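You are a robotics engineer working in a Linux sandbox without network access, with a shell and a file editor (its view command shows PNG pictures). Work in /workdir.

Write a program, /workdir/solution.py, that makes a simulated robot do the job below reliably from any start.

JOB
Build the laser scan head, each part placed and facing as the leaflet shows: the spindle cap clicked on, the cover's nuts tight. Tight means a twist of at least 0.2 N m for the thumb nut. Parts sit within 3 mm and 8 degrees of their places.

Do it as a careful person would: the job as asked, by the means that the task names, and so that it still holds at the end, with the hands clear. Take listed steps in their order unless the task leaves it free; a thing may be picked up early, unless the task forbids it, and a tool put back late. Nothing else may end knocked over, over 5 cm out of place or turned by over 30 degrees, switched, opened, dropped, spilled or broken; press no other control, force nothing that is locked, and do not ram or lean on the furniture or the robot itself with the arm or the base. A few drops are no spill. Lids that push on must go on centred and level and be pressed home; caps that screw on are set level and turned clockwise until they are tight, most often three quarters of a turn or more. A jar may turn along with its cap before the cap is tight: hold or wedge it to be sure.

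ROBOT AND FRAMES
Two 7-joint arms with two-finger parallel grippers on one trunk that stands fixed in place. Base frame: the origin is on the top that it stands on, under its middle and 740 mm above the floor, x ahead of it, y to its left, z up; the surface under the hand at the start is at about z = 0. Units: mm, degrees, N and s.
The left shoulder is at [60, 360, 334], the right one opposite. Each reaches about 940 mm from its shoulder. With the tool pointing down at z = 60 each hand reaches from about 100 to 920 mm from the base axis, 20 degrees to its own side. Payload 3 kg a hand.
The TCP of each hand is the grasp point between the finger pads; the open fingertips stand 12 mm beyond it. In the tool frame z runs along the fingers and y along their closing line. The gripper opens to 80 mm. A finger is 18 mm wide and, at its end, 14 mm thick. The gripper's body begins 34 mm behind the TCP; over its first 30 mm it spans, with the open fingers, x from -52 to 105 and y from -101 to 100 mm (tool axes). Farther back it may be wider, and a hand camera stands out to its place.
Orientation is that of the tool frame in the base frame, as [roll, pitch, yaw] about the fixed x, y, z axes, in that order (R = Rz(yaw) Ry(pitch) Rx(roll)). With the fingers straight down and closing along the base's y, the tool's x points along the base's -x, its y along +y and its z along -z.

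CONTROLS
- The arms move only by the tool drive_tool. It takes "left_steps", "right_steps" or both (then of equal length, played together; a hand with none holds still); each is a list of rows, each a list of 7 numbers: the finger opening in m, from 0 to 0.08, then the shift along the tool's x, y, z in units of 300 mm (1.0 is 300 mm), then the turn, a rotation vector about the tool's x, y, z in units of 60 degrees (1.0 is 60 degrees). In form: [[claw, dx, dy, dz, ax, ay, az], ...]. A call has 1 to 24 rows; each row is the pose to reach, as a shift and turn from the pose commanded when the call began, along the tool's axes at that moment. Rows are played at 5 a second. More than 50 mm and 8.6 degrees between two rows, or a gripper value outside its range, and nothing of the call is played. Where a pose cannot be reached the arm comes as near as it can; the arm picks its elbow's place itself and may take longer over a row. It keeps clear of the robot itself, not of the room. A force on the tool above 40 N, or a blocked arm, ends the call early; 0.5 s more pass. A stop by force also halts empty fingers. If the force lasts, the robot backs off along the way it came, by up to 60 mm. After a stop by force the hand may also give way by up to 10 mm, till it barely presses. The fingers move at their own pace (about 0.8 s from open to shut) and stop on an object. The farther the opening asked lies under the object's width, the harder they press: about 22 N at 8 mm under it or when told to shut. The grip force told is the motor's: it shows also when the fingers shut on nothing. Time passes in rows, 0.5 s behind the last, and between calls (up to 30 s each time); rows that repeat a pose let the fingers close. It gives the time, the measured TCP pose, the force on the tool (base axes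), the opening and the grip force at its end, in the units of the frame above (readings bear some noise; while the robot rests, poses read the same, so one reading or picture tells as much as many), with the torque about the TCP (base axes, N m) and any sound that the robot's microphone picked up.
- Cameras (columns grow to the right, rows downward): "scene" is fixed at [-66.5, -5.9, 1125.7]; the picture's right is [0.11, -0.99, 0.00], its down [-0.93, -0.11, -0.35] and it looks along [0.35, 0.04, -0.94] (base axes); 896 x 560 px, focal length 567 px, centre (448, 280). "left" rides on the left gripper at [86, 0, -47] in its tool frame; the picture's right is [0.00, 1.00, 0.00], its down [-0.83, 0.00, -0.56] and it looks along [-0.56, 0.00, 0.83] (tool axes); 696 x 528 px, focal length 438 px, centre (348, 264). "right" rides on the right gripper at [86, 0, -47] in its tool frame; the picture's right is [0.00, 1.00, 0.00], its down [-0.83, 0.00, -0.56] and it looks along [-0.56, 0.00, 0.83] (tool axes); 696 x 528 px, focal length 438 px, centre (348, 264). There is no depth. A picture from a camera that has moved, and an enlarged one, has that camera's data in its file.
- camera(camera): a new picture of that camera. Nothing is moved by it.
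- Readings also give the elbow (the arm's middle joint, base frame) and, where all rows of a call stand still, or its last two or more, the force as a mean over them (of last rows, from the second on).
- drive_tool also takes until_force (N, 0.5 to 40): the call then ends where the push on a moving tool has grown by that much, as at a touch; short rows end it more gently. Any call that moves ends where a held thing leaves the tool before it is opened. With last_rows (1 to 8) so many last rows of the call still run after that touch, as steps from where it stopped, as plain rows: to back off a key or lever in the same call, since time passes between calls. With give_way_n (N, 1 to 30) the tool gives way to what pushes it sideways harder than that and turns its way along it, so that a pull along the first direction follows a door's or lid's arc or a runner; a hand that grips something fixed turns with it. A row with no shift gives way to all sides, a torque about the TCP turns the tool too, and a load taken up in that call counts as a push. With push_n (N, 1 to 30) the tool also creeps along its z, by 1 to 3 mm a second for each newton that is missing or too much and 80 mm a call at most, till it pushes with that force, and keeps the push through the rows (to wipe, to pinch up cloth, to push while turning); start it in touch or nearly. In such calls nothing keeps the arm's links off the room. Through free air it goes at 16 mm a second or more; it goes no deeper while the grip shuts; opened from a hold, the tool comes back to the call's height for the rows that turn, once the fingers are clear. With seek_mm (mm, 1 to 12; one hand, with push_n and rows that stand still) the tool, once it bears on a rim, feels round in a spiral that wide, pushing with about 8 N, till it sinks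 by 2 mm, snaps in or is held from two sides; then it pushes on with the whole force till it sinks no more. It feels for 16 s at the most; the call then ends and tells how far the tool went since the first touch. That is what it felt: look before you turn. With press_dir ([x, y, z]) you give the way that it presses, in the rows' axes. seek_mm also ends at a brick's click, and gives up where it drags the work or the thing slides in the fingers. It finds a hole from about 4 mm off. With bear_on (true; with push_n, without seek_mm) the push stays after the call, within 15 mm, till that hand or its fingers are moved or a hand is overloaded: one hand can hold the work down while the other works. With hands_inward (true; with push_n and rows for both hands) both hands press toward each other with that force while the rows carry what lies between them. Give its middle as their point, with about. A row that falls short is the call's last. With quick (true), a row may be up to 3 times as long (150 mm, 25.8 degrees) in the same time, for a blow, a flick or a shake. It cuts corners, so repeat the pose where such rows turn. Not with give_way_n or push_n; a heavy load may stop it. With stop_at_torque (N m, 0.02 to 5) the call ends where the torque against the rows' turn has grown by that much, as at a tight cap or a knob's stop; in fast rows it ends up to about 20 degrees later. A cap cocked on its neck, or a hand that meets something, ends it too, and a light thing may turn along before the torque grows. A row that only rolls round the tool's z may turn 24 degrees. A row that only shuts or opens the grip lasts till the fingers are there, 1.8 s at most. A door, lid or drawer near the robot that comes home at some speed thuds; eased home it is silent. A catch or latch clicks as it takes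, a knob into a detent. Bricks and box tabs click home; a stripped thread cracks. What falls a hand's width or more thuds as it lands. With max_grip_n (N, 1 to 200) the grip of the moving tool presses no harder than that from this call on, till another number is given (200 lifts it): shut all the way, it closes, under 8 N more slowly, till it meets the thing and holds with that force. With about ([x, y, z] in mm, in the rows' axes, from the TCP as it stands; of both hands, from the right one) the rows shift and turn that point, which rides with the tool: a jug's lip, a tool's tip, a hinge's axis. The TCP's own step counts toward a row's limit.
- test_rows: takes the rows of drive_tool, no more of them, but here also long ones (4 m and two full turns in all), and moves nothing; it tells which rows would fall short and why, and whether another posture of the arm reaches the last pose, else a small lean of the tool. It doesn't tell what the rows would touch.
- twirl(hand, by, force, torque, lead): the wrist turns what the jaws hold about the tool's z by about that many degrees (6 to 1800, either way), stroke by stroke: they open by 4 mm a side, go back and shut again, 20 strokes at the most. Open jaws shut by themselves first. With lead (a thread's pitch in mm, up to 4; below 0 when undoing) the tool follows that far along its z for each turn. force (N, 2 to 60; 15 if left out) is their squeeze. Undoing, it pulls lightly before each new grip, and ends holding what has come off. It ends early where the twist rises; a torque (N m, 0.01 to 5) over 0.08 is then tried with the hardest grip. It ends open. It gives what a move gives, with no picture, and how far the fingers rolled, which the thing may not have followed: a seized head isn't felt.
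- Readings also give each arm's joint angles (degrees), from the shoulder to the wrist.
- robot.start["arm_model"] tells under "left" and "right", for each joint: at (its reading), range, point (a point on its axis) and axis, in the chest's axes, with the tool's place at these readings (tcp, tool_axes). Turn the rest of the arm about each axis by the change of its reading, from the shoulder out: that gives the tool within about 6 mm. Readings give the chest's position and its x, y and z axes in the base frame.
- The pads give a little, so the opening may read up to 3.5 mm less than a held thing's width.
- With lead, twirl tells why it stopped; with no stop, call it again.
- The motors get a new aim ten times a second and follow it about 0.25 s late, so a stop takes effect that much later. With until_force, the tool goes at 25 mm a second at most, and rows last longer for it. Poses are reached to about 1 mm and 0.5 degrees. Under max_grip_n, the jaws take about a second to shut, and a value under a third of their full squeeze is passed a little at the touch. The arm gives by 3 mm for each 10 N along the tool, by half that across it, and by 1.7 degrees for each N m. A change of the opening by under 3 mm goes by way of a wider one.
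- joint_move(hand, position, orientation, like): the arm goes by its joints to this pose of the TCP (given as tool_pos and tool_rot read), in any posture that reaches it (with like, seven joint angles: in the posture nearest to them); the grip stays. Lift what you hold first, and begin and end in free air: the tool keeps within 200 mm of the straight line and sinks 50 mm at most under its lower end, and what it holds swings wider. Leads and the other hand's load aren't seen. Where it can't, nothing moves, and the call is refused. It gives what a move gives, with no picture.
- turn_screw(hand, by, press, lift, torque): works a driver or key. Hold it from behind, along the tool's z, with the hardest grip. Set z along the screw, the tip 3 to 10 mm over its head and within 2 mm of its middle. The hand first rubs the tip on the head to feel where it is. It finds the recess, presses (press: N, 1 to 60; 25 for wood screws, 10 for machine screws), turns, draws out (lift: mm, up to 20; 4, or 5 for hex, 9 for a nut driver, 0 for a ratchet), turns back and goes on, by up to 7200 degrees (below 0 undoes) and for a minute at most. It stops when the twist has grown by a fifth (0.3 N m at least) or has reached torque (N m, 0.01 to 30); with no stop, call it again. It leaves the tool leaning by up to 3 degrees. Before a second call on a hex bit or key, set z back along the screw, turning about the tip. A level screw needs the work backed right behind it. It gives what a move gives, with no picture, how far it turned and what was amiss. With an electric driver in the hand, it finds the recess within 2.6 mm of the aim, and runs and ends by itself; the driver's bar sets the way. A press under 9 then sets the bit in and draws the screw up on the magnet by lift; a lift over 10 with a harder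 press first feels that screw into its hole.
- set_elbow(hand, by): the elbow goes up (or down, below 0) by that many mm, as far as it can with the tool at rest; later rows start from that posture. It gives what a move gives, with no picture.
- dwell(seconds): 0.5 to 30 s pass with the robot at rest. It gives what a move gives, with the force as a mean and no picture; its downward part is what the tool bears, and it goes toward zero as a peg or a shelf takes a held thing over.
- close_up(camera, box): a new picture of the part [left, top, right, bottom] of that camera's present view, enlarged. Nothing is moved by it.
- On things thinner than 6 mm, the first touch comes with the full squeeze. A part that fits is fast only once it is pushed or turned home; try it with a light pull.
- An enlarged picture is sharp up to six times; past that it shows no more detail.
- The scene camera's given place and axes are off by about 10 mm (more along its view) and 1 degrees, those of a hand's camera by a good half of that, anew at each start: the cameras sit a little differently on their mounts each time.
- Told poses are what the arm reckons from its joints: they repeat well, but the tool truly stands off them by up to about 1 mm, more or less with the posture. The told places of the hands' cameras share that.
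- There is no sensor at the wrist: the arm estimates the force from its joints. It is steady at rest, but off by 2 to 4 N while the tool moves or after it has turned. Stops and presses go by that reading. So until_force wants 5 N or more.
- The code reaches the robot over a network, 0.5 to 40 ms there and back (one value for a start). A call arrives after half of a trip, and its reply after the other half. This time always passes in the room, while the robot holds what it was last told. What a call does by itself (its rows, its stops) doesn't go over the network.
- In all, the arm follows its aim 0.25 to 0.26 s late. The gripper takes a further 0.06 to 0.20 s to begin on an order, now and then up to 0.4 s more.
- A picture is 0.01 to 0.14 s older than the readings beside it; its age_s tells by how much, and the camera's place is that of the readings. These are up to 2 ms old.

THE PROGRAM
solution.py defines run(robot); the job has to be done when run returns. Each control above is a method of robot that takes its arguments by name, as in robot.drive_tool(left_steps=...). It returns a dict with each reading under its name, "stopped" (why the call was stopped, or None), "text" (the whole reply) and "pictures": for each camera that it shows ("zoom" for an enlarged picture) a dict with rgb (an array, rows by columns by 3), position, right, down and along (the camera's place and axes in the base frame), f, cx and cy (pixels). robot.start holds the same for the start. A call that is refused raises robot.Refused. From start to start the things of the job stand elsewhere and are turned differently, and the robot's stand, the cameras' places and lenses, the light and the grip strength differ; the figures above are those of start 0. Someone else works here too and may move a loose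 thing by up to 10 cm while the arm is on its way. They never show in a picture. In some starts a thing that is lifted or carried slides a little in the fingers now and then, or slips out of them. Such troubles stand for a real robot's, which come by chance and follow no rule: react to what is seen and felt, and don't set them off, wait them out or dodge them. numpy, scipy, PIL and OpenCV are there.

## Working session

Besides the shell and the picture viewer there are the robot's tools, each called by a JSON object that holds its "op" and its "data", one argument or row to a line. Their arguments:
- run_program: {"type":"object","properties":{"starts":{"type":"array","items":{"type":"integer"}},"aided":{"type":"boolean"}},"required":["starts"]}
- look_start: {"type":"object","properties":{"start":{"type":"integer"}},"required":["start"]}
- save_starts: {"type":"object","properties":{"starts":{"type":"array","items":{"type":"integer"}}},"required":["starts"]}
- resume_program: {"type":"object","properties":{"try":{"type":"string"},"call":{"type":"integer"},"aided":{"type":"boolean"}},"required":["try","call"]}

Start 0 reads:
t: 0.0
left_tool_pos: [648.5, 261.5, 310.7]
left_tool_rot: [180.0, 0.0, 180.0]
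left_wrist_force: [0.0, 0.0, 0.0]
left_moment: [0.0, 0.0, 0.0]
left_grip_width: 80.0
left_gripper_force: 0.1
left_joint angles: [5.1, 9.4, 4.6, 109.7, -0.8, 60.9, 10.1]
left_elbow: [192.0, 342.0, 632.1]
right_tool_pos: [614.5, -245.0, 314.2]
right_tool_rot: [180.0, 0.0, 180.0]
right_wrist_force: [0.0, 0.0, 0.0]
right_moment: [0.0, 0.0, 0.0]
right_grip_width: 80.0
right_gripper_force: 0.1
right_joint angles: [6.8, 4.1, 5.0, 116.1, -0.4, 59.8, 12.0]
right_elbow: [162.7, -339.8, 643.0]
chest position: [-0.0, -0.1, 334.1]
chest axes: [[1.0, -0.0002, 0.0], [0.0002, 1.0, 0.0], [0.0, 0.0, 1.0]]
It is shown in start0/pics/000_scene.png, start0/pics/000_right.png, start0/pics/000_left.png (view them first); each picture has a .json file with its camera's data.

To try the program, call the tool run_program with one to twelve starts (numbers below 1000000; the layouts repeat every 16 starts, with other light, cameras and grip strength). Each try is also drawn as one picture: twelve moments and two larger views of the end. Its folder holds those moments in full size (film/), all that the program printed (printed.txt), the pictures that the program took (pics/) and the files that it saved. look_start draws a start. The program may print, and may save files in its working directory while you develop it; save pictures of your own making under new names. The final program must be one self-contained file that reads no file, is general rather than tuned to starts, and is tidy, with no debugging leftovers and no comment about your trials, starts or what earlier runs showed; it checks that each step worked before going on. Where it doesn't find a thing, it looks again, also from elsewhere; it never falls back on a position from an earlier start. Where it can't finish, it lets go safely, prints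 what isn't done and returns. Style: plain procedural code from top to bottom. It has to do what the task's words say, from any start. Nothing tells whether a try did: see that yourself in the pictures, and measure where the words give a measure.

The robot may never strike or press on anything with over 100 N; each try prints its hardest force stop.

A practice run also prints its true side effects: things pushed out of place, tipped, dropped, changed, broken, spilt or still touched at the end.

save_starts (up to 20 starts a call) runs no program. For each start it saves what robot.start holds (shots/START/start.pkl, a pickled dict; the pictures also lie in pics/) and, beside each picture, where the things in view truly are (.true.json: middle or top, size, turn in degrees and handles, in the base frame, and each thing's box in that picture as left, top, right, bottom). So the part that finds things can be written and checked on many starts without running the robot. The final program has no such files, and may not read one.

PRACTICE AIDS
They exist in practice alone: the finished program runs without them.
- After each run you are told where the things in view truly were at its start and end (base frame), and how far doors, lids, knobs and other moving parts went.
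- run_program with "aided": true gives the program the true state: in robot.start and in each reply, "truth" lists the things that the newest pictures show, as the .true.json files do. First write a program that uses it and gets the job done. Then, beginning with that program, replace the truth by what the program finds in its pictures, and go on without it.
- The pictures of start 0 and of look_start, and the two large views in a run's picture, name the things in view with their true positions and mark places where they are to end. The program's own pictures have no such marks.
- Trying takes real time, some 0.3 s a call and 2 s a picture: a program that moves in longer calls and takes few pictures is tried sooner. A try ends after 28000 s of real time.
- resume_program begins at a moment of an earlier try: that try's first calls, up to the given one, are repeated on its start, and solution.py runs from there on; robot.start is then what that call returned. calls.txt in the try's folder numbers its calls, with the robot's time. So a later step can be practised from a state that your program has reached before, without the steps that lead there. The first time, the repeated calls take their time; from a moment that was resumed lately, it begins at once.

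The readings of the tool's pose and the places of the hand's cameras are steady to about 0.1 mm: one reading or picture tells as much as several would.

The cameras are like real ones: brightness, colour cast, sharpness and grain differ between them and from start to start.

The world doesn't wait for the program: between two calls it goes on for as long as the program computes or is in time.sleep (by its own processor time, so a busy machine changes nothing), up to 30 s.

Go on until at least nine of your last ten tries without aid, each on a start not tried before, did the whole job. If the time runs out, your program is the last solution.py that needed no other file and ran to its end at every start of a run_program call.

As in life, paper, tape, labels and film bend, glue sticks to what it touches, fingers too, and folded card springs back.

```bash
cd /workdir; ls -laR . | head -50; cat start0/pics/*.json; nproc; free -g
```

```text
.:
total 16
drwxr-xr-x  4 agent agent 4096 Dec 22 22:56 .
drwxr-xr-x 22 root  root  4096 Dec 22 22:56 ..
drwxr-xr-x  2 agent agent 4096 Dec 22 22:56 pics
drwxr-xr-x  3 agent agent 4096 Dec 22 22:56 start0

./pics:
total 8
drwxr-xr-x 2 agent agent 4096 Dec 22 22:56 .
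drwxr-xr-x 4 agent agent 4096 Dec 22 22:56 ..

./start0:
total 12
drwxr-xr-x 3 agent agent 4096 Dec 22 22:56 .
drwxr-xr-x 4 agent agent 4096 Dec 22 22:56 ..
drwxr-xr-x 2 agent agent 4096 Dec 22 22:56 pics

./start0/pics:
total 1488
drwxr-xr-x 2 agent agent   4096 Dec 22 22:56 .
drwxr-xr-x 3 agent agent   4096 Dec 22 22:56 ..
-rw-r--r-- 1 agent agent    194 Jan  1  1970 000_left.json
-rw-r--r-- 1 agent agent 372443 Jan  1  1970 000_left.png
-rw-r--r-- 1 agent agent    192 Jan  1  1970 000_right.json
-rw-r--r-- 1 agent agent 415616 Jan  1  1970 000_right.png
-rw-r--r-- 1 agent agent    194 Jan  1  1970 000_scene.json
-rw-r--r-- 1 agent agent 708880 Jan  1  1970 000_scene.png
{"position": [562.7, 262.7, 358.1], "right": [0.0005, 1.0, -0.0006], "down": [0.8274, -0.0002, 0.5616], "along": [0.5616, -0.0008, -0.8274], "f": 438.2, "cx": 348.0, "cy": 264.0, "age_s": 0.024}{"position": [527.8, -244.5, 362.3], "right": [0.0014, 1.0, 0.0004], "down": [0.827, -0.0013, 0.5623], "along": [0.5623, -0.0004, -0.827], "f": 438.2, "cx": 348.0, "cy": 264.0, "age_s": 0.014}{"position": [-66.5, -5.9, 1125.7], "right": [0.1149, -0.9934, 0.0], "down": [-0.931, -0.1077, -0.3488], "along": [0.3465, 0.0401, -0.9372], "f": 567.0, "cx": 448.0, "cy": 280.0, "age_s": 0.124}2
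               total        used        free      shared  buff/cache   available
Mem:               3           0           3           0           0           3
Swap:              0           0           0
```

View /workdir/start0/pics/000_scene.png

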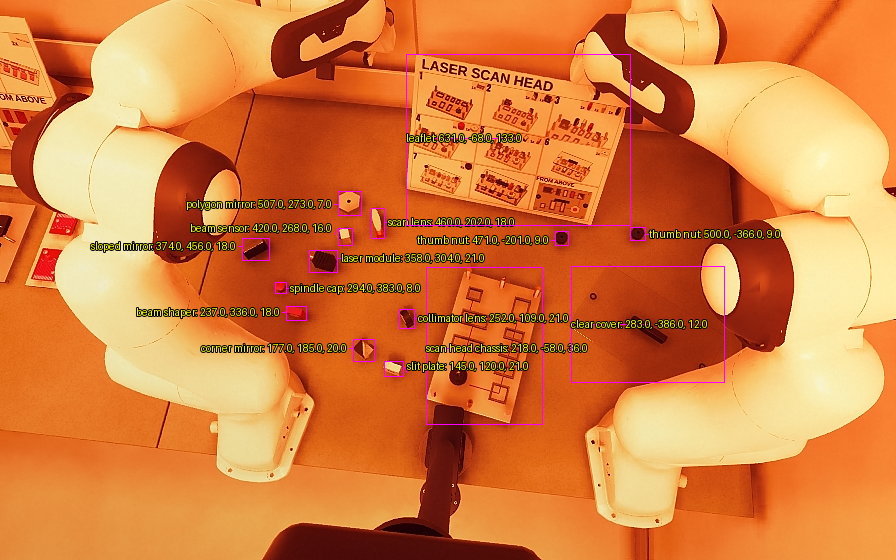

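View /workdir/start0/pics/000_right.png

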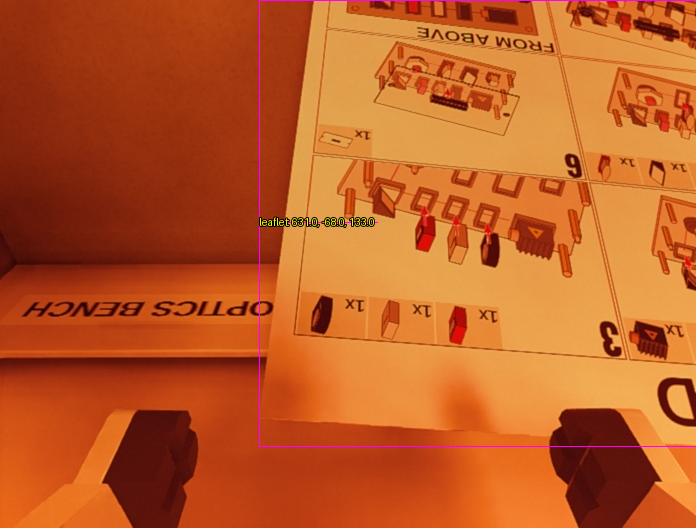

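View /workdir/start0/pics/000_left.png

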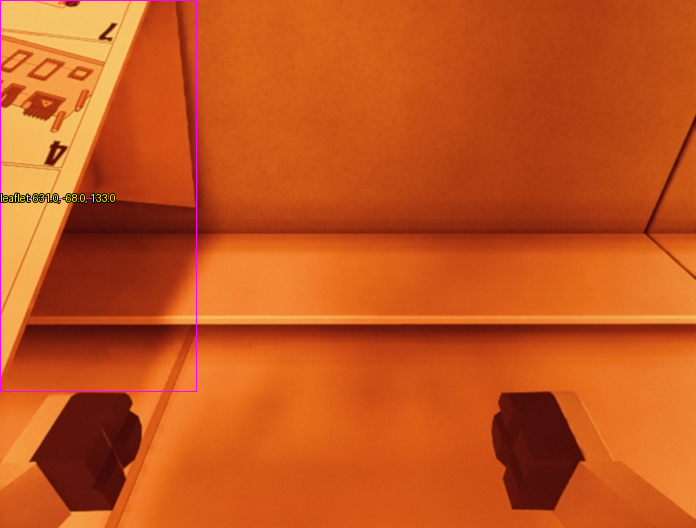

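{"op": "save_starts", "data": {
  "starts": [0,1,2,3,4,5,6,7,8,9,10,11,12,13,14,15]
}}

```text
shots/0: start.pkl, pics/000_scene.true.json, pics/000_right.true.json, pics/000_left.true.json
shots/1: start.pkl, pics/000_scene.true.json, pics/000_right.true.json, pics/000_left.true.json
shots/2: start.pkl, pics/000_scene.true.json, pics/000_right.true.json, pics/000_left.true.json
shots/3: start.pkl, pics/000_scene.true.json, pics/000_right.true.json, pics/000_left.true.json
shots/4: start.pkl, pics/000_scene.true.json, pics/000_right.true.json, pics/000_left.true.json
shots/5: start.pkl, pics/000_scene.true.json, pics/000_right.true.json, pics/000_left.true.json
start 6: the simulator could not run this start; take another
shots/7: start.pkl, pics/000_scene.true.json, pics/000_right.true.json, pics/000_left.true.json
shots/8: start.pkl, pics/000_scene.true.json, pics/000_right.true.json, pics/000_left.true.json
shots/9: start.pkl, pics/000_scene.true.json, pics/000_right.true.json, pics/000_left.true.json
start 10: the simulator could not run this start; take another
shots/11: start.pkl, pics/000_scene.true.json, pics/000_right.true.json, pics/000_left.true.json
shots/12: start.pkl, pics/000_scene.true.json, pics/000_right.true.json, pics/000_left.true.json
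shots/13: start.pkl, pics/000_scene.true.json, pics/000_right.true.json, pics/000_left.true.json
shots/14: start.pkl, pics/000_scene.true.json, pics/000_right.true.json, pics/000_left.true.json
shots/15: start.pkl, pics/000_scene.true.json, pics/000_right.true.json, pics/000_left.true.json
```

{"op": "look_start", "data": {
  "start": 1
}}

```text
t: 0.0
left_tool_pos: [550.9, 233.7, 249.7]
left_tool_rot: [180.0, 0.0, -180.0]
left_wrist_force: [0.0, 0.0, 0.0]
left_moment: [0.0, 0.0, 0.0]
left_grip_width: 80.0
left_gripper_force: 0.0
left_joint angles: [9.3, -0.9, 5.1, 132.7, 0.1, 48.2, 14.3]
left_elbow: [135.1, 339.9, 651.1]
right_tool_pos: [478.8, -202.9, 344.2]
right_tool_rot: [180.0, 0.0, 179.9]
right_wrist_force: [0.0, 0.0, 0.0]
right_moment: [0.0, 0.0, 0.0]
right_grip_width: 80.0
right_gripper_force: 0.1
right_joint angles: [10.1, -18.1, 9.8, 136.0, 3.4, 61.9, 17.9]
right_elbow: [36.9, -349.9, 660.1]
chest position: [-0.1, -0.1, 334.2]
chest axes: [[1.0, 0.0, 0.0], [0.0, 1.0, 0.0], [0.0, 0.0, 1.0]]
pictures: runs/002_start1/pics/000_scene.png, runs/002_start1/pics/000_right.png, runs/002_start1/pics/000_left.png
```

```bash
cd /workdir; ls shots/0 shots/0/pics; cat shots/0/pics/000_scene.true.json; echo; cat shots/0/pics/000_right.true.json; python3 -c "
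import pickle
d=pickle.load(open('shots/0/start.pkl','rb'))
for k,v in d.items():
    if k!='pictures': print(k,':',v)
print(d['pictures']['scene'].keys())
"; python3 -V; pip list 2>/dev/null; which gcc g++ cc
```

```text
shots/0:
pics
start.pkl

shots/0/pics:
000_left.json
000_left.png
000_left.true.json
000_right.json
000_right.png
000_right.true.json
000_scene.json
000_scene.png
000_scene.true.json
{"time_s": 0.0, "things": [{"name": "scan head chassis", "centre": [218.0, -58.0, 36.0], "size": [280.0, 170.0, 72.0], "yaw": 170.0, "tilt": 0, "foot_top_z": [0.0, 72.0], "box": [426, 267, 542, 424]}, {"name": "laser module", "centre": [358.0, 304.0, 21.0], "size": [50.0, 26.0, 41.0], "yaw": 80.0, "tilt": 0, "foot_top_z": [0.0, 41.0], "box": [309, 250, 337, 272]}, {"name": "collimator lens", "centre": [252.0, 109.0, 21.0], "size": [14.0, 32.0, 41.0], "yaw": -53.0, "tilt": 0, "foot_top_z": [0.0, 41.0], "box": [399, 309, 414, 328]}, {"name": "slit plate", "centre": [145.0, 120.0, 21.0], "size": [14.0, 32.0, 42.0], "yaw": -14.0, "tilt": 0, "foot_top_z": [0.0, 42.0], "box": [384, 361, 403, 376]}, {"name": "beam shaper", "centre": [237.0, 336.0, 18.0], "size": [14.0, 32.0, 36.0], "yaw": -7.0, "tilt": 0, "foot_top_z": [0.0, 36.0], "box": [286, 306, 306, 320]}, {"name": "corner mirror", "centre": [177.0, 185.0, 20.0], "size": [26.0, 26.0, 40.0], "yaw": 56.0, "tilt": 0, "foot_top_z": [0.0, 40.0], "box": [353, 339, 374, 361]}, {"name": "scan lens", "centre": [460.0, 202.0, 18.0], "size": [16.0, 56.0, 35.0], "yaw": 111.0, "tilt": 0, "foot_top_z": [0.0, 35.0], "box": [371, 208, 384, 238]}, {"name": "sloped mirror", "centre": [374.0, 456.0, 18.0], "size": [22.0, 50.0, 36.0], "yaw": 40.0, "tilt": 0, "foot_top_z": [0.0, 36.0], "box": [242, 238, 269, 260]}, {"name": "beam sensor", "centre":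 [420.0, 268.0, 16.0], "size": [24.0, 22.0, 32.0], "yaw": 110.0, "tilt": 0, "foot_top_z": [0.0, 32.0], "box": [338, 228, 352, 245]}, {"name": "polygon mirror", "centre": [507.0, 273.0, 7.0], "size": [47.0, 54.0, 14.0], "yaw": 36.0, "tilt": 0, "foot_top_z": [0.0, 14.0], "box": [338, 191, 361, 215]}, {"name": "clear cover", "centre": [283.0, -386.0, 12.0], "size": [280.0, 170.0, 24.0], "yaw": 60.0, "tilt": 0, "foot_top_z": [0.0, 24.0], "box": [571, 266, 724, 382]}, {"name": "spindle cap", "centre": [294.0, 383.0, 8.0], "size": [20.0, 20.0, 15.0], "yaw": -99.0, "tilt": 0, "foot_top_z": [0.0, 15.0], "box": [275, 282, 286, 293]}, {"name": "thumb nut", "centre": [500.0, -366.0, 9.0], "size": [27.0, 27.0, 18.0], "yaw": 112.0, "tilt": 0, "foot_top_z": [0.0, 18.0], "box": [630, 227, 645, 240]}, {"name": "thumb nut", "centre": [471.0, -201.0, 9.0], "size": [27.0, 27.0, 18.0], "yaw": -38.0, "tilt": 0, "foot_top_z": [0.0, 18.0], "box": [555, 231, 568, 245]}, {"name": "leaflet", "centre": [631.0, -68.0, 133.0], "size": [420.0, 193.0, 265.0], "yaw": -96.0, "tilt": 0, "foot_top_z": [0.0, 265.0], "box": [406, 54, 630, 225]}]}
{"time_s": 0.0, "things": [{"name": "scan head chassis", "centre": [218.0, -58.0, 36.0], "size": [280.0, 170.0, 72.0], "yaw": 170.0, "tilt": 0, "foot_top_z": [0.0, 72.0]}, {"name": "laser module", "centre": [358.0, 304.0, 21.0], "size": [50.0, 26.0, 41.0], "yaw": 80.0, "tilt": 0, "foot_top_z": [0.0, 41.0]}, {"name": "collimator lens", "centre": [252.0, 109.0, 21.0], "size": [14.0, 32.0, 41.0], "yaw": -53.0, "tilt": 0, "foot_top_z": [0.0, 41.0]}, {"name": "slit plate", "centre": [145.0, 120.0, 21.0], "size": [14.0, 32.0, 42.0], "yaw": -14.0, "tilt": 0, "foot_top_z": [0.0, 42.0]}, {"name": "beam shaper", "centre": [237.0, 336.0, 18.0], "size": [14.0, 32.0, 36.0], "yaw":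 -7.0, "tilt": 0, "foot_top_z": [0.0, 36.0]}, {"name": "corner mirror", "centre": [177.0, 185.0, 20.0], "size": [26.0, 26.0, 40.0], "yaw": 56.0, "tilt": 0, "foot_top_z": [0.0, 40.0]}, {"name": "scan lens", "centre": [460.0, 202.0, 18.0], "size": [16.0, 56.0, 35.0], "yaw": 111.0, "tilt": 0, "foot_top_z": [0.0, 35.0]}, {"name": "sloped mirror", "centre": [374.0, 456.0, 18.0], "size": [22.0, 50.0, 36.0], "yaw": 40.0, "tilt": 0, "foot_top_z": [0.0, 36.0]}, {"name": "beam sensor", "centre": [420.0, 268.0, 16.0], "size": [24.0, 22.0, 32.0], "yaw": 110.0, "tilt": 0, "foot_top_z": [0.0, 32.0]}, {"name": "polygon mirror", "centre": [507.0, 273.0, 7.0], "size": [47.0, 54.0, 14.0], "yaw": 36.0, "tilt": 0, "foot_top_z": [0.0, 14.0]}, {"name": "clear cover", "centre": [283.0, -386.0, 12.0], "size": [280.0, 170.0, 24.0], "yaw": 60.0, "tilt": 0, "foot_top_z": [0.0, 24.0]}, {"name": "spindle cap", "centre": [294.0, 383.0, 8.0], "size": [20.0, 20.0, 15.0], "yaw": -99.0, "tilt": 0, "foot_top_z": [0.0, 15.0]}, {"name": "thumb nut", "centre": [500.0, -366.0, 9.0], "size": [27.0, 27.0, 18.0], "yaw": 112.0, "tilt": 0, "foot_top_z": [0.0, 18.0]}, {"name": "thumb nut", "centre": [471.0, -201.0, 9.0], "size": [27.0, 27.0, 18.0], "yaw": -38.0, "tilt": 0, "foot_top_z": [0.0, 18.0]}, {"name": "leaflet", "centre": [631.0, -68.0, 133.0], "size": [420.0, 193.0, 265.0], "yaw": -96.0, "tilt": 0, "foot_top_z": [0.0, 265.0], "box": [259, 0, 696, 446]}]}stopped : None
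text : t: 0.0
left_tool_pos: [648.5, 261.5, 310.7]
left_tool_rot: [180.0, 0.0, 180.0]
left_wrist_force: [0.0, 0.0, 0.0]
left_moment: [0.0, 0.0, 0.0]
left_grip_width: 80.0
left_gripper_force: 0.1
left_joint angles: [5.1, 9.4, 4.6, 109.7, -0.8, 60.9, 10.1]
left_elbow: [192.0, 342.0, 632.1]
right_tool_pos: [614.5, -245.0, 314.2]
right_tool_rot: [180.0, 0.0, 180.0]
right_wrist_force: [0.0, 0.0, 0.0]
right_moment: [0.0, 0.0, 0.0]
right_grip_width: 80.0
right_gripper_force: 0.1
right_joint angles: [6.8, 4.1, 5.0, 116.1, -0.4, 59.8, 12.0]
right_elbow: [162.7, -339.8, 643.0]
chest position: [-0.0, -0.1, 334.1]
chest axes: [[1.0, -0.0002, 0.0], [0.0002, 1.0, 0.0], [0.0, 0.0, 1.0]]
t : 0.0
left_tool_pos : [648.5, 261.5, 310.7]
left_tool_rot : [180.0, 0.0, 180.0]
left_wrist_force : [0.0, 0.0, 0.0]
left_moment : [0.0, 0.0, 0.0]
left_grip_width : 80.0
left_gripper_force : 0.1
left_joint angles : [5.1, 9.4, 4.6, 109.7, -0.8, 60.9, 10.1]
left_elbow : [192.0, 342.0, 632.1]
right_tool_pos : [614.5, -245.0, 314.2]
right_tool_rot : [180.0, 0.0, 180.0]
right_wrist_force : [0.0, 0.0, 0.0]
right_moment : [0.0, 0.0, 0.0]
right_grip_width : 80.0
right_gripper_force : 0.1
right_joint angles : [6.8, 4.1, 5.0, 116.1, -0.4, 59.8, 12.0]
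right_elbow : [162.7, -339.8, 643.0]
chest position : [-0.0, -0.1, 334.1]
chest axes : [[1.0, -0.0002, 0.0], [0.0002, 1.0, 0.0], [0.0, 0.0, 1.0]]
arm_model : {'left': {'at': [5.1, 9.4, 4.64, 109.73, -0.83, 60.9, 10.13], 'range': [[-164.0, 164.0], [-99.0, 99.0], [-164.0, 164.0], [6.0, 174.0], [-164.0, 164.0], [-33.0, 179.0], [-209.0, 119.0]], 'point': [[60.0, 360.0, 0.0], [60.0, 360.0, 0.0], [111.4, 355.4, 311.8], [191.6, 341.6, 298.4], [561.7, 276.9, 183.7], [561.7, 276.9, 183.7], [648.3, 261.5, 76.7]], 'axis': [[0.0, 0.0, -1.0], [0.0889, 0.996, 0.0], [-0.1627, 0.0145, -0.9866], [0.1681, 0.9857, -0.0132], [-0.8602, 0.1532, 0.4864], [0.1751, 0.9846, -0.0005], [0.0002, 0.0005, 1.0]], 'slides': [False, False, False, False, False, False, False], 'tcp': [648.3, 261.4, -23.3], 'tool_axes': [[-1.0, -0.0008, 0.0002], [-0.0008, 1.0, -0.0005], [-0.0002, -0.0005, -1.0]]}, 'right': {'at': [6.83, 4.12, 4.98, 116.11, -0.4, 59.75, 12.0], 'range': [[-164.0, 164.0], [-99.0, 99.0], [-164.0, 164.0], [6.0, 174.0], [-164.0, 164.0], [-33.0, 179.0], [-209.0, 119.0]], 'point': [[60.0, -360.0, 0.0], [60.0, -360.0, 0.0], [82.6, -357.3, 315.2], [163.1, -340.4, 309.3], [528.4, -263.3, 187.3], [528.4, -263.3, 187.3], [614.5, -245.0, 80.4]], 'axis': [[0.0, 0.0, 1.0], [-0.119, 0.9929, 0.0], [0.0714, 0.0086, 0.9974], [-0.2045, 0.9788, 0.0062], [0.8452, 0.1798, -0.5033], [-0.208, 0.9781, 0.0002], [0.0004, 0.0003, -1.0]], 'slides': [False, False, False, False, False, False, False], 'tcp': [614.6, -245.0, -19.6], 'tool_axes': [[-1.0, -0.0001, -0.0004], [-0.0001, 1.0, 0.0003], [0.0004, 0.0003, -1.0]]}}
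dict_keys(['position', 'right', 'down', 'along', 'f', 'cx', 'cy', 'age_s', 'rgb'])
Python 3.13.15which: no gcc in (/usr/local/sbin:/usr/local/bin:/usr/sbin:/usr/bin:/sbin:/bin)
which: no g++ in (/usr/local/sbin:/usr/local/bin:/usr/sbin:/usr/bin:/sbin:/bin)
which: no cc in (/usr/local/sbin:/usr/local/bin:/usr/sbin:/usr/bin:/sbin:/bin)
```

View /workdir/runs/002_start1/pics/000_scene.png

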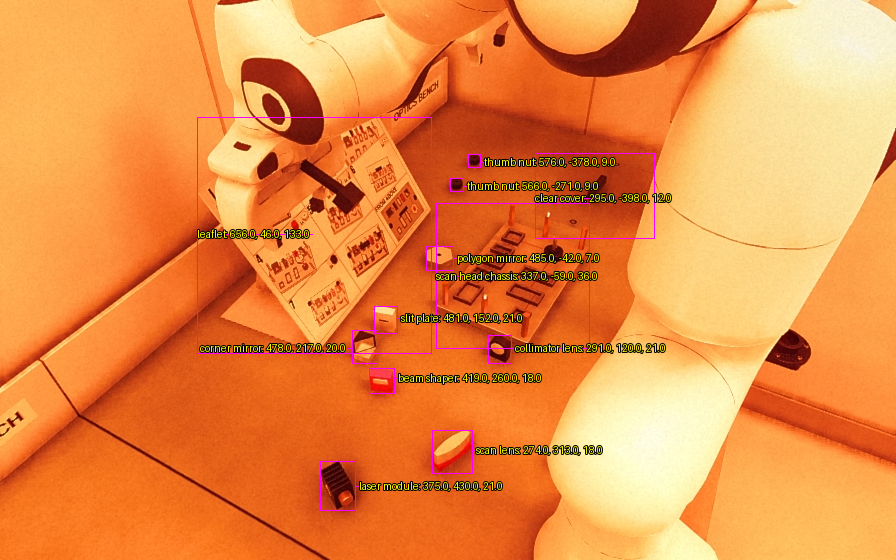

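```bash
cd /workdir; mkdir -p view; cat > tools_montage.py <<'E'
import sys, numpy as np
from PIL import Image, ImageDraw
def montage(ims, cols, w=None, labels=None):
    ims=[Image.fromarray(i) if isinstance(i,np.ndarray) else (Image.open(i).convert('RGB') if isinstance(i,str) else i) for i in ims]
    if w: ims=[i.resize((w,int(i.height*w/i.width)),Image.LANCZOS) for i in ims]
    W=max(i.width for i in ims);H=max(i.height for i in ims)
    rows=(len(ims)+cols-1)//cols
    M=Image.new('RGB',(W*cols,H*rows))
    d=ImageDraw.Draw(M)
    for k,i in enumerate(ims):
        M.paste(i,((k%cols)*W,(k//cols)*H))
        if labels: d.text(((k%cols)*W+3,(k//cols)*H+3),str(labels[k]),fill=(0,255,0))
    return M
E
python3 -c "
import pickle,json,glob
from tools_montage import *
S=[0,1,2,3,4,5,7,8,9,11,12,13,14,15]
ims=[]
for s in S:
    d=pickle.load(open(f'shots/{s}/start.pkl','rb'))
    p=d['pictures']['scene']; ims.append(p['rgb'])
    print(s,p['position'],p['along'],p['f'],p['rgb'].shape,d['pictures']['left']['f'],d['pictures']['right']['f'],d['pictures']['left']['rgb'].shape,d['left_tool_pos'],d['right_tool_pos'],d['chest position'], d['arm_model']['left']['point'][0])
montage(ims[:6],2,896,S[:6]).save('view/m1.png')
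montage(ims[6:12],2,896,S[6:12]).save('view/m2.png')
montage(ims[12:],2,896,S[12:]).save('view/m3.png')
for s in S:
    t=json.load(open(f'shots/{s}/pics/000_scene.true.json'))
    print('--',s)
    for x in t['things']: print('  ',x['name'],x['centre'],x['size'],x['yaw'],x['tilt'],'box' in x)
"; python3 -c "
import numpy,scipy,cv2,PIL;print(numpy.__version__,scipy.__version__,cv2.__version__,PIL.__version__)"; python3 -c "help('modules')" 2>/dev/null | tail -70
```

```text
0 [ -66.5   -5.9 1125.7] [ 0.3465  0.0401 -0.9372] 567.0 (560, 896, 3) 438.2 438.2 (528, 696, 3) [648.5, 261.5, 310.7] [614.5, -245.0, 314.2] [-0.0, -0.1, 334.1] [60.0, 360.0, 0.0]
1 [ 77.3 718.2 731.3] [ 0.3412 -0.6623 -0.667 ] 600.6 (560, 896, 3) 438.2 438.2 (528, 696, 3) [550.9, 233.7, 249.7] [478.8, -202.9, 344.2] [-0.1, -0.1, 334.2] [60.0, 360.0, 0.0]
2 [ -56.5  -34.4 1081.2] [ 0.3425  0.0187 -0.9393] 769.3 (560, 896, 3) 438.2 438.2 (528, 696, 3) [477.7, 256.5, 339.1] [569.2, -265.1, 282.6] [-0.0, 0.0, 334.0] [60.0, 360.0, 0.0]
3 [  54.9   23.9 1164.4] [ 0.1611  0.0226 -0.9867] 666.9 (560, 896, 3) 438.2 438.2 (528, 696, 3) [500.8, 437.1, 312.3] [655.7, -46.6, 303.2] [-0.1, -0.0, 334.1] [60.0, 360.0, 0.0]
4 [ 43.1 807.2 412.8] [ 0.4678 -0.8099 -0.3538] 713.5 (560, 896, 3) 438.2 438.2 (528, 696, 3) [501.2, 249.6, 275.9] [488.5, -220.6, 334.1] [-0.1, -0.0, 334.3] [60.0, 360.0, 0.0]
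5 [ -75.1 1280.4  399.6] [ 0.4026 -0.8855 -0.232 ] 769.3 (560, 896, 3) 438.2 438.2 (528, 696, 3) [471.4, 489.2, 357.8] [557.0, -33.6, 278.5] [0.1, -0.1, 334.0] [60.0, 360.0, 0.0]
7 [164.6 753.  404.2] [ 0.3152 -0.8788 -0.3582] 692.1 (560, 896, 3) 438.2 438.2 (528, 696, 3) [655.9, 163.3, 248.4] [558.5, -325.6, 305.9] [-0.1, -0.1, 333.9] [60.0, 360.0, 0.0]
8 [-121.   931.6  324.8] [ 0.5016 -0.8273 -0.2531] 769.3 (560, 896, 3) 438.2 438.2 (528, 696, 3) [491.8, 457.3, 321.7] [537.5, -37.8, 332.3] [-0.0, 0.0, 334.1] [60.0, 360.0, 0.0]
9 [  97.9  -22.8 1145. ] [ 0.2129  0.1324 -0.9681] 659.7 (560, 896, 3) 438.2 438.2 (528, 696, 3) [447.8, 522.4, 332.2] [655.6, 3.7, 312.7] [0.2, 0.0, 333.8] [60.0, 360.0, 0.0]
11 [  -4.6   49.1 1121.4] [ 0.3109 -0.0944 -0.9457] 769.3 (560, 896, 3) 438.2 438.2 (528, 696, 3) [585.5, 269.2, 349.9] [546.3, -262.1, 304.5] [0.0, 0.0, 333.8] [60.0, 360.0, 0.0]
12 [-95.4  -3.9 875.5] [ 0.3968 -0.0242 -0.9176] 381.4 (560, 896, 3) 438.2 438.2 (528, 696, 3) [541.6, 274.8, 323.4] [559.4, -81.6, 248.3] [-0.1, -0.0, 334.2] [60.0, 360.0, 0.0]
13 [ -73.    -7.7 1125.7] [ 0.2999 -0.0171 -0.9538] 687.2 (560, 896, 3) 438.2 438.2 (528, 696, 3) [517.6, 186.6, 279.5] [517.3, -219.7, 343.3] [-0.1, 0.0, 334.3] [60.0, 360.0, 0.0]
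14 [ -26.2   20.3 1088.5] [ 0.3268 -0.0682 -0.9426] 747.2 (560, 896, 3) 438.2 438.2 (528, 696, 3) [646.8, 150.6, 301.0] [518.9, -247.8, 328.2] [-0.0, 0.1, 333.8] [60.0, 360.0, 0.0]
15 [  41.6  -56.7 1187.2] [ 0.1946  0.0787 -0.9777] 748.6 (560, 896, 3) 438.2 438.2 (528, 696, 3) [539.6, 199.1, 314.9] [610.2, -329.1, 254.6] [0.1, -0.1, 333.9] [60.0, 360.0, 0.0]
-- 0
   scan head chassis [218.0, -58.0, 36.0] [280.0, 170.0, 72.0] 170.0 0 True
   laser module [358.0, 304.0, 21.0] [50.0, 26.0, 41.0] 80.0 0 True
   collimator lens [252.0, 109.0, 21.0] [14.0, 32.0, 41.0] -53.0 0 True
   slit plate [145.0, 120.0, 21.0] [14.0, 32.0, 42.0] -14.0 0 True
   beam shaper [237.0, 336.0, 18.0] [14.0, 32.0, 36.0] -7.0 0 True
   corner mirror [177.0, 185.0, 20.0] [26.0, 26.0, 40.0] 56.0 0 True
   scan lens [460.0, 202.0, 18.0] [16.0, 56.0, 35.0] 111.0 0 True
   sloped mirror [374.0, 456.0, 18.0] [22.0, 50.0, 36.0] 40.0 0 True
   beam sensor [420.0, 268.0, 16.0] [24.0, 22.0, 32.0] 110.0 0 True
   polygon mirror [507.0, 273.0, 7.0] [47.0, 54.0, 14.0] 36.0 0 True
   clear cover [283.0, -386.0, 12.0] [280.0, 170.0, 24.0] 60.0 0 True
   spindle cap [294.0, 383.0, 8.0] [20.0, 20.0, 15.0] -99.0 0 True
   thumb nut [500.0, -366.0, 9.0] [27.0, 27.0, 18.0] 112.0 0 True
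   thumb nut [471.0, -201.0, 9.0] [27.0, 27.0, 18.0] -38.0 0 True
   leaflet [631.0, -68.0, 133.0] [420.0, 193.0, 265.0] -96.0 0 True
-- 1
   scan head chassis [337.0, -59.0, 36.0] [280.0, 170.0, 72.0] -92.0 0 True
   laser module [375.0, 430.0, 21.0] [50.0, 26.0, 41.0] 151.0 0 True
   collimator lens [291.0, 120.0, 21.0] [14.0, 32.0, 41.0] -94.0 0 True
   slit plate [481.0, 152.0, 21.0] [14.0, 32.0, 42.0] 104.0 0 True
   beam shaper [419.0, 260.0, 18.0] [14.0, 32.0, 36.0] -70.0 0 True
   corner mirror [478.0, 217.0, 20.0] [26.0, 26.0, 40.0] -84.0 0 True
   scan lens [274.0, 313.0, 18.0] [16.0, 56.0, 35.0] 157.0 0 True
   polygon mirror [485.0, -42.0, 7.0] [47.0, 54.0, 14.0] -85.0 0 True
   clear cover [295.0, -398.0, 12.0] [280.0, 170.0, 24.0] -93.0 0 True
   thumb nut [566.0, -271.0, 9.0] [27.0, 27.0, 18.0] 141.0 0 True
   thumb nut [576.0, -378.0, 9.0] [27.0, 27.0, 18.0] 13.0 0 True
   leaflet [656.0, 46.0, 133.0] [420.0, 193.0, 265.0] -86.0 0 True
-- 2
   scan head chassis [275.0, -46.0, 36.0] [280.0, 170.0, 72.0] 8.0 0 True
   laser module [341.0, 439.0, 21.0] [50.0, 26.0, 41.0] -67.0 0 True
   collimator lens [471.0, 5.0, 21.0] [14.0, 32.0, 41.0] -27.0 0 True
   slit plate [329.0, 109.0, 21.0] [14.0, 32.0, 42.0] 87.0 0 True
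   beam shaper [119.0, 93.0, 18.0] [14.0, 32.0, 36.0] -57.0 0 True
   corner mirror [547.0, 260.0, 20.0] [26.0, 26.0, 40.0] -137.0 0 True
   scan lens [436.0, 240.0, 18.0] [16.0, 56.0, 35.0] -159.0 0 True
   sloped mirror [247.0, 127.0, 18.0] [22.0, 50.0, 36.0] -156.0 0 True
   beam sensor [69.0, 142.0, 16.0] [24.0, 22.0, 32.0] 85.0 0 True
   polygon mirror [400.0, 161.0, 7.0] [47.0, 54.0, 14.0] -15.0 0 True
   clear cover [297.0, -364.0, 12.0] [280.0, 170.0, 24.0] 151.0 0 True
   spindle cap [186.0, 188.0, 8.0] [20.0, 20.0, 15.0] 152.0 0 True
   thumb nut [591.0, -367.0, 9.0] [27.0, 27.0, 18.0] -6.0 0 True
   thumb nut [538.0, -358.0, 9.0] [27.0, 27.0, 18.0] 77.0 0 True
   leaflet [622.0, -97.0, 133.0] [420.0, 193.0, 265.0] -88.0 0 True
-- 3
   scan head chassis [321.0, -63.0, 36.0] [280.0, 170.0, 72.0] -87.0 0 True
   laser module [445.0, 326.0, 21.0] [50.0, 26.0, 41.0] -20.0 0 True
   collimator lens [454.0, 68.0, 21.0] [14.0, 32.0, 41.0] 150.0 0 True
   slit plate [132.0, 221.0, 21.0] [14.0, 32.0, 42.0] 25.0 0 True
   beam shaper [150.0, -8.0, 18.0] [14.0, 32.0, 36.0] -106.0 0 True
   corner mirror [188.0, 77.0, 20.0] [26.0, 26.0, 40.0] 103.0 0 True
   scan lens [389.0, 399.0, 18.0] [16.0, 56.0, 35.0] 144.0 0 True
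   sloped mirror [321.0, 200.0, 18.0] [22.0, 50.0, 36.0] -99.0 0 True
   beam sensor [300.0, 151.0, 16.0] [24.0, 22.0, 32.0] -172.0 0 True
   polygon mirror [499.0, 155.0, 7.0] [47.0, 54.0, 14.0] 144.0 0 True
   clear cover [339.0, -427.0, 12.0] [280.0, 170.0, 24.0] -94.0 0 True
   spindle cap [129.0, 85.0, 8.0] [20.0, 20.0, 15.0] -35.0 0 True
   thumb nut [171.0, -84.0, 9.0] [27.0, 27.0, 18.0] 37.0 0 True
   thumb nut [212.0, -263.0, 9.0] [27.0, 27.0, 18.0] -82.0 0 True
   leaflet [622.0, -124.0, 133.0] [420.0, 193.0, 265.0] -93.0 0 True
-- 4
   scan head chassis [283.0, -34.0, 36.0] [280.0, 170.0, 72.0] 77.0 0 True
   laser module [471.0, 71.0, 21.0] [50.0, 26.0, 41.0] 135.0 0 True
   collimator lens [443.0, 216.0, 21.0] [14.0, 32.0, 41.0] 22.0 0 True
   slit plate [504.0, 174.0, 21.0] [14.0, 32.0, 42.0] 71.0 0 True
   beam shaper [502.0, -34.0, 18.0] [14.0, 32.0, 36.0] 39.0 0 True
   corner mirror [245.0, 229.0, 20.0] [26.0, 26.0, 40.0] -102.0 0 True
   scan lens [368.0, 254.0, 18.0] [16.0, 56.0, 35.0] 75.0 0 True
   sloped mirror [227.0, 331.0, 18.0] [22.0, 50.0, 36.0] 174.0 0 True
   beam sensor [186.0, 170.0, 16.0] [24.0, 22.0, 32.0] -163.0 0 True
   polygon mirror [485.0, -130.0, 7.0] [47.0, 54.0, 14.0] 174.0 0 True
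   clear cover [340.0, -485.0, 12.0] [280.0, 170.0, 24.0] -177.0 0 True
   spindle cap [539.0, 341.0, 8.0] [20.0, 20.0, 15.0] -99.0 0 True
   thumb nut [365.0, -308.0, 9.0] [27.0, 27.0, 18.0] -4.0 0 True
   thumb nut [420.0, -267.0, 9.0] [27.0, 27.0, 18.0] -143.0 0 True
   leaflet [655.0, -44.0, 133.0] [420.0, 193.0, 265.0] -86.0 0 True
-- 5
   scan head chassis [263.0, 24.0, 36.0] [280.0, 170.0, 72.0] 141.0 0 True
   laser module [542.0, 318.0, 21.0] [50.0, 26.0, 41.0] -33.0 0 True
   collimator lens [420.0, 376.0, 21.0] [14.0, 32.0, 41.0] 77.0 0 True
   slit plate [261.0, 349.0, 21.0] [14.0, 32.0, 42.0] 176.0 0 True
   beam shaper [356.0, 391.0, 18.0] [14.0, 32.0, 36.0] -112.0 0 True
   corner mirror [175.0, 508.0, 20.0] [26.0, 26.0, 40.0] -126.0 0 True
   scan lens [342.0, 257.0, 18.0] [16.0, 56.0, 35.0] 73.0 0 True
   sloped mirror [265.0, 227.0, 18.0] [22.0, 50.0, 36.0] -37.0 0 True
   beam sensor [476.0, 431.0, 16.0] [24.0, 22.0, 32.0] 117.0 0 True
   polygon mirror [444.0, 299.0, 7.0] [47.0, 54.0, 14.0] -13.0 0 True
   clear cover [243.0, -339.0, 12.0] [280.0, 170.0, 24.0] -107.0 0 True
   spindle cap [212.0, 230.0, 8.0] [20.0, 20.0, 15.0] 153.0 0 True
   thumb nut [494.0, -264.0, 9.0] [27.0, 27.0, 18.0] -88.0 0 True
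   thumb nut [509.0, -29.0, 9.0] [27.0, 27.0, 18.0] 110.0 0 True
   leaflet [657.0, -22.0, 133.0] [420.0, 193.0, 265.0] -90.0 0 True
-- 7
   scan head chassis [240.0, -13.0, 36.0] [280.0, 170.0, 72.0] 8.0 0 True
   laser module [381.0, 242.0, 21.0] [50.0, 26.0, 41.0] 118.0 0 True
   collimator lens [439.0, 260.0, 21.0] [14.0, 32.0, 41.0] -36.0 0 True
   slit plate [280.0, 256.0, 21.0] [14.0, 32.0, 42.0] -13.0 0 True
   beam shaper [461.0, -38.0, 18.0] [14.0, 32.0, 36.0] -56.0 0 True
   corner mirror [183.0, 254.0, 20.0] [26.0, 26.0, 40.0] 59.0 0 True
   scan lens [426.0, 35.0, 18.0] [16.0, 56.0, 35.0] -14.0 0 True
   sloped mirror [453.0, 118.0, 18.0] [22.0, 50.0, 36.0] -172.0 0 True
   beam sensor [391.0, 140.0, 16.0] [24.0, 22.0, 32.0] 62.0 0 True
   polygon mirror [491.0, -113.0, 7.0] [47.0, 54.0, 14.0] -161.0 0 True
   clear cover [291.0, -389.0, 12.0] [280.0, 170.0, 24.0] -51.0 0 True
   spindle cap [286.0, 142.0, 8.0] [20.0, 20.0, 15.0] -164.0 0 True
   thumb nut [493.0, -375.0, 9.0] [27.0, 27.0, 18.0] -116.0 0 True
   thumb nut [269.0, -189.0, 9.0] [27.0, 27.0, 18.0] -125.0 0 True
   leaflet [671.0, -14.0, 133.0] [420.0, 193.0, 265.0] -90.0 0 True
-- 8
   scan head chassis [291.0, 32.0, 36.0] [280.0, 170.0, 72.0] 0.0 0 True
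   laser module [423.0, 174.0, 21.0] [50.0, 26.0, 41.0] -40.0 0 True
   collimator lens [322.0, 425.0, 21.0] [14.0, 32.0, 41.0] -151.0 0 True
   slit plate [409.0, 297.0, 21.0] [14.0, 32.0, 42.0] 142.0 0 True
   beam shaper [176.0, 211.0, 18.0] [14.0, 32.0, 36.0] -103.0 0 True
   corner mirror [486.0, 242.0, 20.0] [26.0, 26.0, 40.0] 126.0 0 True
   scan lens [342.0, 261.0, 18.0] [16.0, 56.0, 35.0] 65.0 0 True
   sloped mirror [350.0, 551.0, 18.0] [22.0, 50.0, 36.0] -16.0 0 True
   beam sensor [229.0, 365.0, 16.0] [24.0, 22.0, 32.0] 20.0 0 True
   polygon mirror [535.0, 379.0, 7.0] [47.0, 54.0, 14.0] -81.0 0 True
   spindle cap [158.0, 444.0, 8.0] [20.0, 20.0, 15.0] 163.0 0 True
   thumb nut [481.0, 46.0, 9.0] [27.0, 27.0, 18.0] -106.0 0 True
   thumb nut [388.0, -156.0, 9.0] [27.0, 27.0, 18.0] 78.0 0 True
   leaflet [646.0, 118.0, 133.0] [420.0, 193.0, 265.0] -86.0 0 True
-- 9
   scan head chassis [263.0, 90.0, 36.0] [280.0, 170.0, 72.0] -164.0 0 True
   laser module [508.0, 287.0, 21.0] [50.0, 26.0, 41.0] -13.0 0 True
   collimator lens [508.0, -67.0, 21.0] [14.0, 32.0, 41.0] -43.0 0 True
   slit plate [370.0, 303.0, 21.0] [14.0, 32.0, 42.0] 57.0 0 True
   beam shaper [505.0, 141.0, 18.0] [14.0, 32.0, 36.0] 93.0 0 True
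   corner mirror [459.0, 221.0, 20.0] [26.0, 26.0, 40.0] -139.0 0 True
   scan lens [521.0, 354.0, 18.0] [16.0, 56.0, 35.0] 98.0 0 True
   sloped mirror [199.0, 539.0, 18.0] [22.0, 50.0, 36.0] -143.0 0 True
   beam sensor [348.0, 252.0, 16.0] [24.0, 22.0, 32.0] 124.0 0 True
   polygon mirror [417.0, 376.0, 7.0] [47.0, 54.0, 14.0] 61.0 0 True
   clear cover [291.0, -298.0, 12.0] [280.0, 170.0, 24.0] -102.0 0 True
   spindle cap [173.0, 327.0, 8.0] [20.0, 20.0, 15.0] -15.0 0 True
   thumb nut [519.0, -305.0, 9.0] [27.0, 27.0, 18.0] -74.0 0 True
   thumb nut [491.0, -141.0, 9.0] [27.0, 27.0, 18.0] -122.0 0 True
   leaflet [653.0, 28.0, 133.0] [420.0, 193.0, 265.0] -88.0 0 True
-- 11
   scan head chassis [382.0, -46.0, 36.0] [280.0, 170.0, 72.0] -118.0 0 True
   laser module [420.0, 206.0, 21.0] [50.0, 26.0, 41.0] 160.0 0 True
   collimator lens [97.0, 72.0, 21.0] [14.0, 32.0, 41.0] 35.0 0 True
   slit plate [307.0, 254.0, 21.0] [14.0, 32.0, 42.0] 70.0 0 True
   beam shaper [175.0, 222.0, 18.0] [14.0, 32.0, 36.0] -51.0 0 True
   corner mirror [310.0, 404.0, 20.0] [26.0, 26.0, 40.0] -103.0 0 True
   scan lens [382.0, 279.0, 18.0] [16.0, 56.0, 35.0] 3.0 0 True
   sloped mirror [243.0, 198.0, 18.0] [22.0, 50.0, 36.0] 10.0 0 True
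   beam sensor [323.0, 190.0, 16.0] [24.0, 22.0, 32.0] -149.0 0 True
   polygon mirror [167.0, -30.0, 7.0] [47.0, 54.0, 14.0] -134.0 0 True
   clear cover [230.0, -416.0, 12.0] [280.0, 170.0, 24.0] -80.0 0 True
   spindle cap [241.0, 430.0, 8.0] [20.0, 20.0, 15.0] -2.0 0 True
   thumb nut [584.0, -429.0, 9.0] [27.0, 27.0, 18.0] -127.0 0 True
   thumb nut [549.0, -295.0, 9.0] [27.0, 27.0, 18.0] -124.0 0 True
   leaflet [664.0, -42.0, 133.0] [420.0, 193.0, 265.0] -91.0 0 True
-- 12
   scan head chassis [298.0, -54.0, 36.0] [280.0, 170.0, 72.0] -87.0 0 True
   laser module [386.0, 141.0, 21.0] [50.0, 26.0, 41.0] -16.0 0 True
   collimator lens [309.0, 224.0, 21.0] [14.0, 32.0, 41.0] 90.0 0 True
   slit plate [410.0, 366.0, 21.0] [14.0, 32.0, 42.0] -143.0 0 True
   beam shaper [222.0, 399.0, 18.0] [14.0, 32.0, 36.0] 85.0 0 True
   corner mirror [456.0, 362.0, 20.0] [26.0, 26.0, 40.0] -178.0 0 True
   scan lens [266.0, 156.0, 18.0] [16.0, 56.0, 35.0] -14.0 0 True
   sloped mirror [211.0, 173.0, 18.0] [22.0, 50.0, 36.0] -20.0 0 True
   beam sensor [118.0, 85.0, 16.0] [24.0, 22.0, 32.0] -8.0 0 True
   polygon mirror [328.0, 311.0, 7.0] [47.0, 54.0, 14.0] -16.0 0 True
   clear cover [285.0, -381.0, 12.0] [280.0, 170.0, 24.0] -80.0 0 True
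   spindle cap [459.0, 85.0, 8.0] [20.0, 20.0, 15.0] -165.0 0 True
   thumb nut [468.0, -382.0, 9.0] [27.0, 27.0, 18.0] -47.0 0 True
   thumb nut [92.0, -49.0, 9.0] [27.0, 27.0, 18.0] -179.0 0 True
   leaflet [590.0, -3.0, 133.0] [420.0, 193.0, 265.0] -91.0 0 True
-- 13
   scan head chassis [240.0, -181.0, 36.0] [280.0, 170.0, 72.0] -6.0 0 True
   laser module [411.0, 101.0, 21.0] [50.0, 26.0, 41.0] -46.0 0 True
   collimator lens [519.0, 340.0, 21.0] [14.0, 32.0, 41.0] 154.0 0 True
   slit plate [283.0, 307.0, 21.0] [14.0, 32.0, 42.0] 59.0 0 True
   beam shaper [217.0, 341.0, 18.0] [14.0, 32.0, 36.0] 167.0 0 True
   corner mirror [342.0, -26.0, 20.0] [26.0, 26.0, 40.0] 55.0 0 True
   scan lens [310.0, 126.0, 18.0] [16.0, 56.0, 35.0] -137.0 0 True
   sloped mirror [476.0, 211.0, 18.0] [22.0, 50.0, 36.0] 169.0 0 True
   beam sensor [248.0, 225.0, 16.0] [24.0, 22.0, 32.0] 22.0 0 True
   polygon mirror [169.0, 119.0, 7.0] [47.0, 54.0, 14.0] -58.0 0 True
   clear cover [241.0, -461.0, 12.0] [280.0, 170.0, 24.0] 95.0 0 True
   spindle cap [311.0, 368.0, 8.0] [20.0, 20.0, 15.0] 120.0 0 True
   thumb nut [458.0, -300.0, 9.0] [27.0, 27.0, 18.0] 157.0 0 True
   thumb nut [482.0, -169.0, 9.0] [27.0, 27.0, 18.0] -101.0 0 True
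   leaflet [651.0, -92.0, 133.0] [420.0, 193.0, 265.0] -86.0 0 True
-- 14
   scan head chassis [240.0, -67.0, 36.0] [280.0, 170.0, 72.0] -107.0 0 True
   laser module [277.0, 193.0, 21.0] [50.0, 26.0, 41.0] -6.0 0 True
   collimator lens [413.0, 86.0, 21.0] [14.0, 32.0, 41.0] -101.0 0 True
   slit plate [411.0, 212.0, 21.0] [14.0, 32.0, 42.0] -25.0 0 True
   beam shaper [204.0, 311.0, 18.0] [14.0, 32.0, 36.0] 130.0 0 True
   corner mirror [374.0, 336.0, 20.0] [26.0, 26.0, 40.0] -135.0 0 True
   scan lens [433.0, -48.0, 18.0] [16.0, 56.0, 35.0] -29.0 0 True
   sloped mirror [185.0, 133.0, 18.0] [22.0, 50.0, 36.0] 87.0 0 True
   beam sensor [337.0, 397.0, 16.0] [24.0, 22.0, 32.0] 61.0 0 True
   polygon mirror [499.0, 36.0, 7.0] [47.0, 54.0, 14.0] 24.0 0 True
   clear cover [291.0, -424.0, 12.0] [280.0, 170.0, 24.0] 112.0 0 True
   spindle cap [119.0, 189.0, 8.0] [20.0, 20.0, 15.0] 71.0 0 True
   thumb nut [519.0, -275.0, 9.0] [27.0, 27.0, 18.0] -150.0 0 True
   thumb nut [582.0, -438.0, 9.0] [27.0, 27.0, 18.0] -98.0 0 True
   leaflet [666.0, -94.0, 133.0] [420.0, 193.0, 265.0] -90.0 0 True
-- 15
   scan head chassis [228.0, -83.0, 36.0] [280.0, 170.0, 72.0] -145.0 0 True
   laser module [279.0, 187.0, 21.0] [50.0, 26.0, 41.0] -122.0 0 True
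   collimator lens [438.0, -72.0, 21.0] [14.0, 32.0, 41.0] 125.0 0 True
   slit plate [152.0, 202.0, 21.0] [14.0, 32.0, 42.0] 136.0 0 True
   beam shaper [504.0, -129.0, 18.0] [14.0, 32.0, 36.0] -66.0 0 True
   corner mirror [227.0, 404.0, 20.0] [26.0, 26.0, 40.0] -77.0 0 True
   scan lens [420.0, -131.0, 18.0] [16.0, 56.0, 35.0] 0.0 0 True
   sloped mirror [371.0, 313.0, 18.0] [22.0, 50.0, 36.0] -14.0 0 True
   beam sensor [455.0, 292.0, 16.0] [24.0, 22.0, 32.0] 107.0 0 True
   polygon mirror [354.0, 221.0, 7.0] [47.0, 54.0, 14.0] 41.0 0 True
   clear cover [328.0, -455.0, 12.0] [280.0, 170.0, 24.0] 127.0 0 True
   spindle cap [183.0, 266.0, 8.0] [20.0, 20.0, 15.0] 166.0 0 True
   thumb nut [510.0, -192.0, 9.0] [27.0, 27.0, 18.0] -83.0 0 True
   thumb nut [524.0, -255.0, 9.0] [27.0, 27.0, 18.0] 33.0 0 True
   leaflet [662.0, -73.0, 133.0] [420.0, 193.0, 265.0] -88.0 0 True
2.3.5 1.16.1 4.12.0 12.3.0
_bz2                _testimportmultiple graphlib            smtplib
_codecs             _testinternalcapi   grp                 socket
_codecs_cn          _testlimitedcapi    gzip                socketserver
_codecs_hk          _testmultiphase     hashlib             sqlite3
_codecs_iso2022     _testsinglephase    heapq               sre_compile
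_codecs_jp          _thread             hmac                sre_constants
_codecs_kr          _threading_local    html                sre_parse
_codecs_tw          _tokenize           http                ssl
_collections        _tracemalloc        idlelib             stat
_collections_abc    _typing             imaplib             statistics
_colorize           _uuid               importlib           string
_compat_pickle      _warnings           importlib_resources stringprep
_compression        _weakref            inspect             struct
_contextvars        _weakrefset         io                  subprocess
_csv                _xxtestfuzz         ipaddress           symtable
_ctypes             _zoneinfo           itertools           sys
_ctypes_test        abc                 json                sysconfig
_curses             absl                keyword             syslog
_curses_panel       antigravity         linecache           tabnanny
_datetime           argparse            locale              tarfile
_dbm                array               logging             tempfile
_decimal            ast                 lzma                termios
_elementtree        asyncio             mailbox             test
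_functools          atexit              marshal             textwrap
_gdbm               base64              math                this
_hashlib            bdb                 mimetypes           threading
_heapq              binascii            mmap                time
_imp                bisect              modulefinder        timeit
_interpchannels     builtins            mujoco              tkinter
_interpqueues       bz2                 multiprocessing     token
_interpreters       cProfile            netrc               tokenize
_io                 calendar            ntpath              tomllib
_ios_support        cmath               nturl2path          tools_montage
_json               cmd                 numbers             trace
_locale             code                numpy               traceback
_lsprof             codecs              opcode              tracemalloc
_lzma               codeop              operator            tty
_markupbase         collections         optparse            turtle
_md5                colorsys            os                  turtledemo
_multibytecodec     compileall          pathlib             types
_multiprocessing    concurrent          pdb                 typing
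_opcode             configparser        pickle              typing_extensions
_opcode_metadata    contextlib          pickletools         unicodedata
_operator           contextvars         pkgutil             unittest
_osx_support        copy                platform            urllib
_pickle             copyreg             plistlib            uuid
_posixshmem         csv                 poplib              venv
_posixsubprocess    ctypes              posix               warnings
_py_abc             curses              posixpath           wave
_pydatetime         cv2                 pprint              weakref
_pydecimal          dataclasses         profile             webbrowser
_pyio               datetime            pstats              wsgiref
_pylong             dbm                 pty                 xml
_pyrepl             decimal             pwd                 xmlrpc
_queue              difflib             py_compile          xxlimited
_random             dis                 pyclbr              xxlimited_35
_sha1               doctest             pydoc               xxsubtype
_sha2               email               pydoc_data          zipapp
_sha3               encodings           pyexpat             zipfile
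_signal             ensurepip           queue               zipimport
_sitebuiltins       enum                quopri              zipp
_socket             errno               random              zlib
_sqlite3            etils               re                  zoneinfo
_sre                faulthandler        readline            
_ssl                fcntl               reprlib             
_stat               filecmp             resource            

Enter any module name to get more help.  Or, type "modules spam" to search
for modules whose name or summary contain the string "spam".
```

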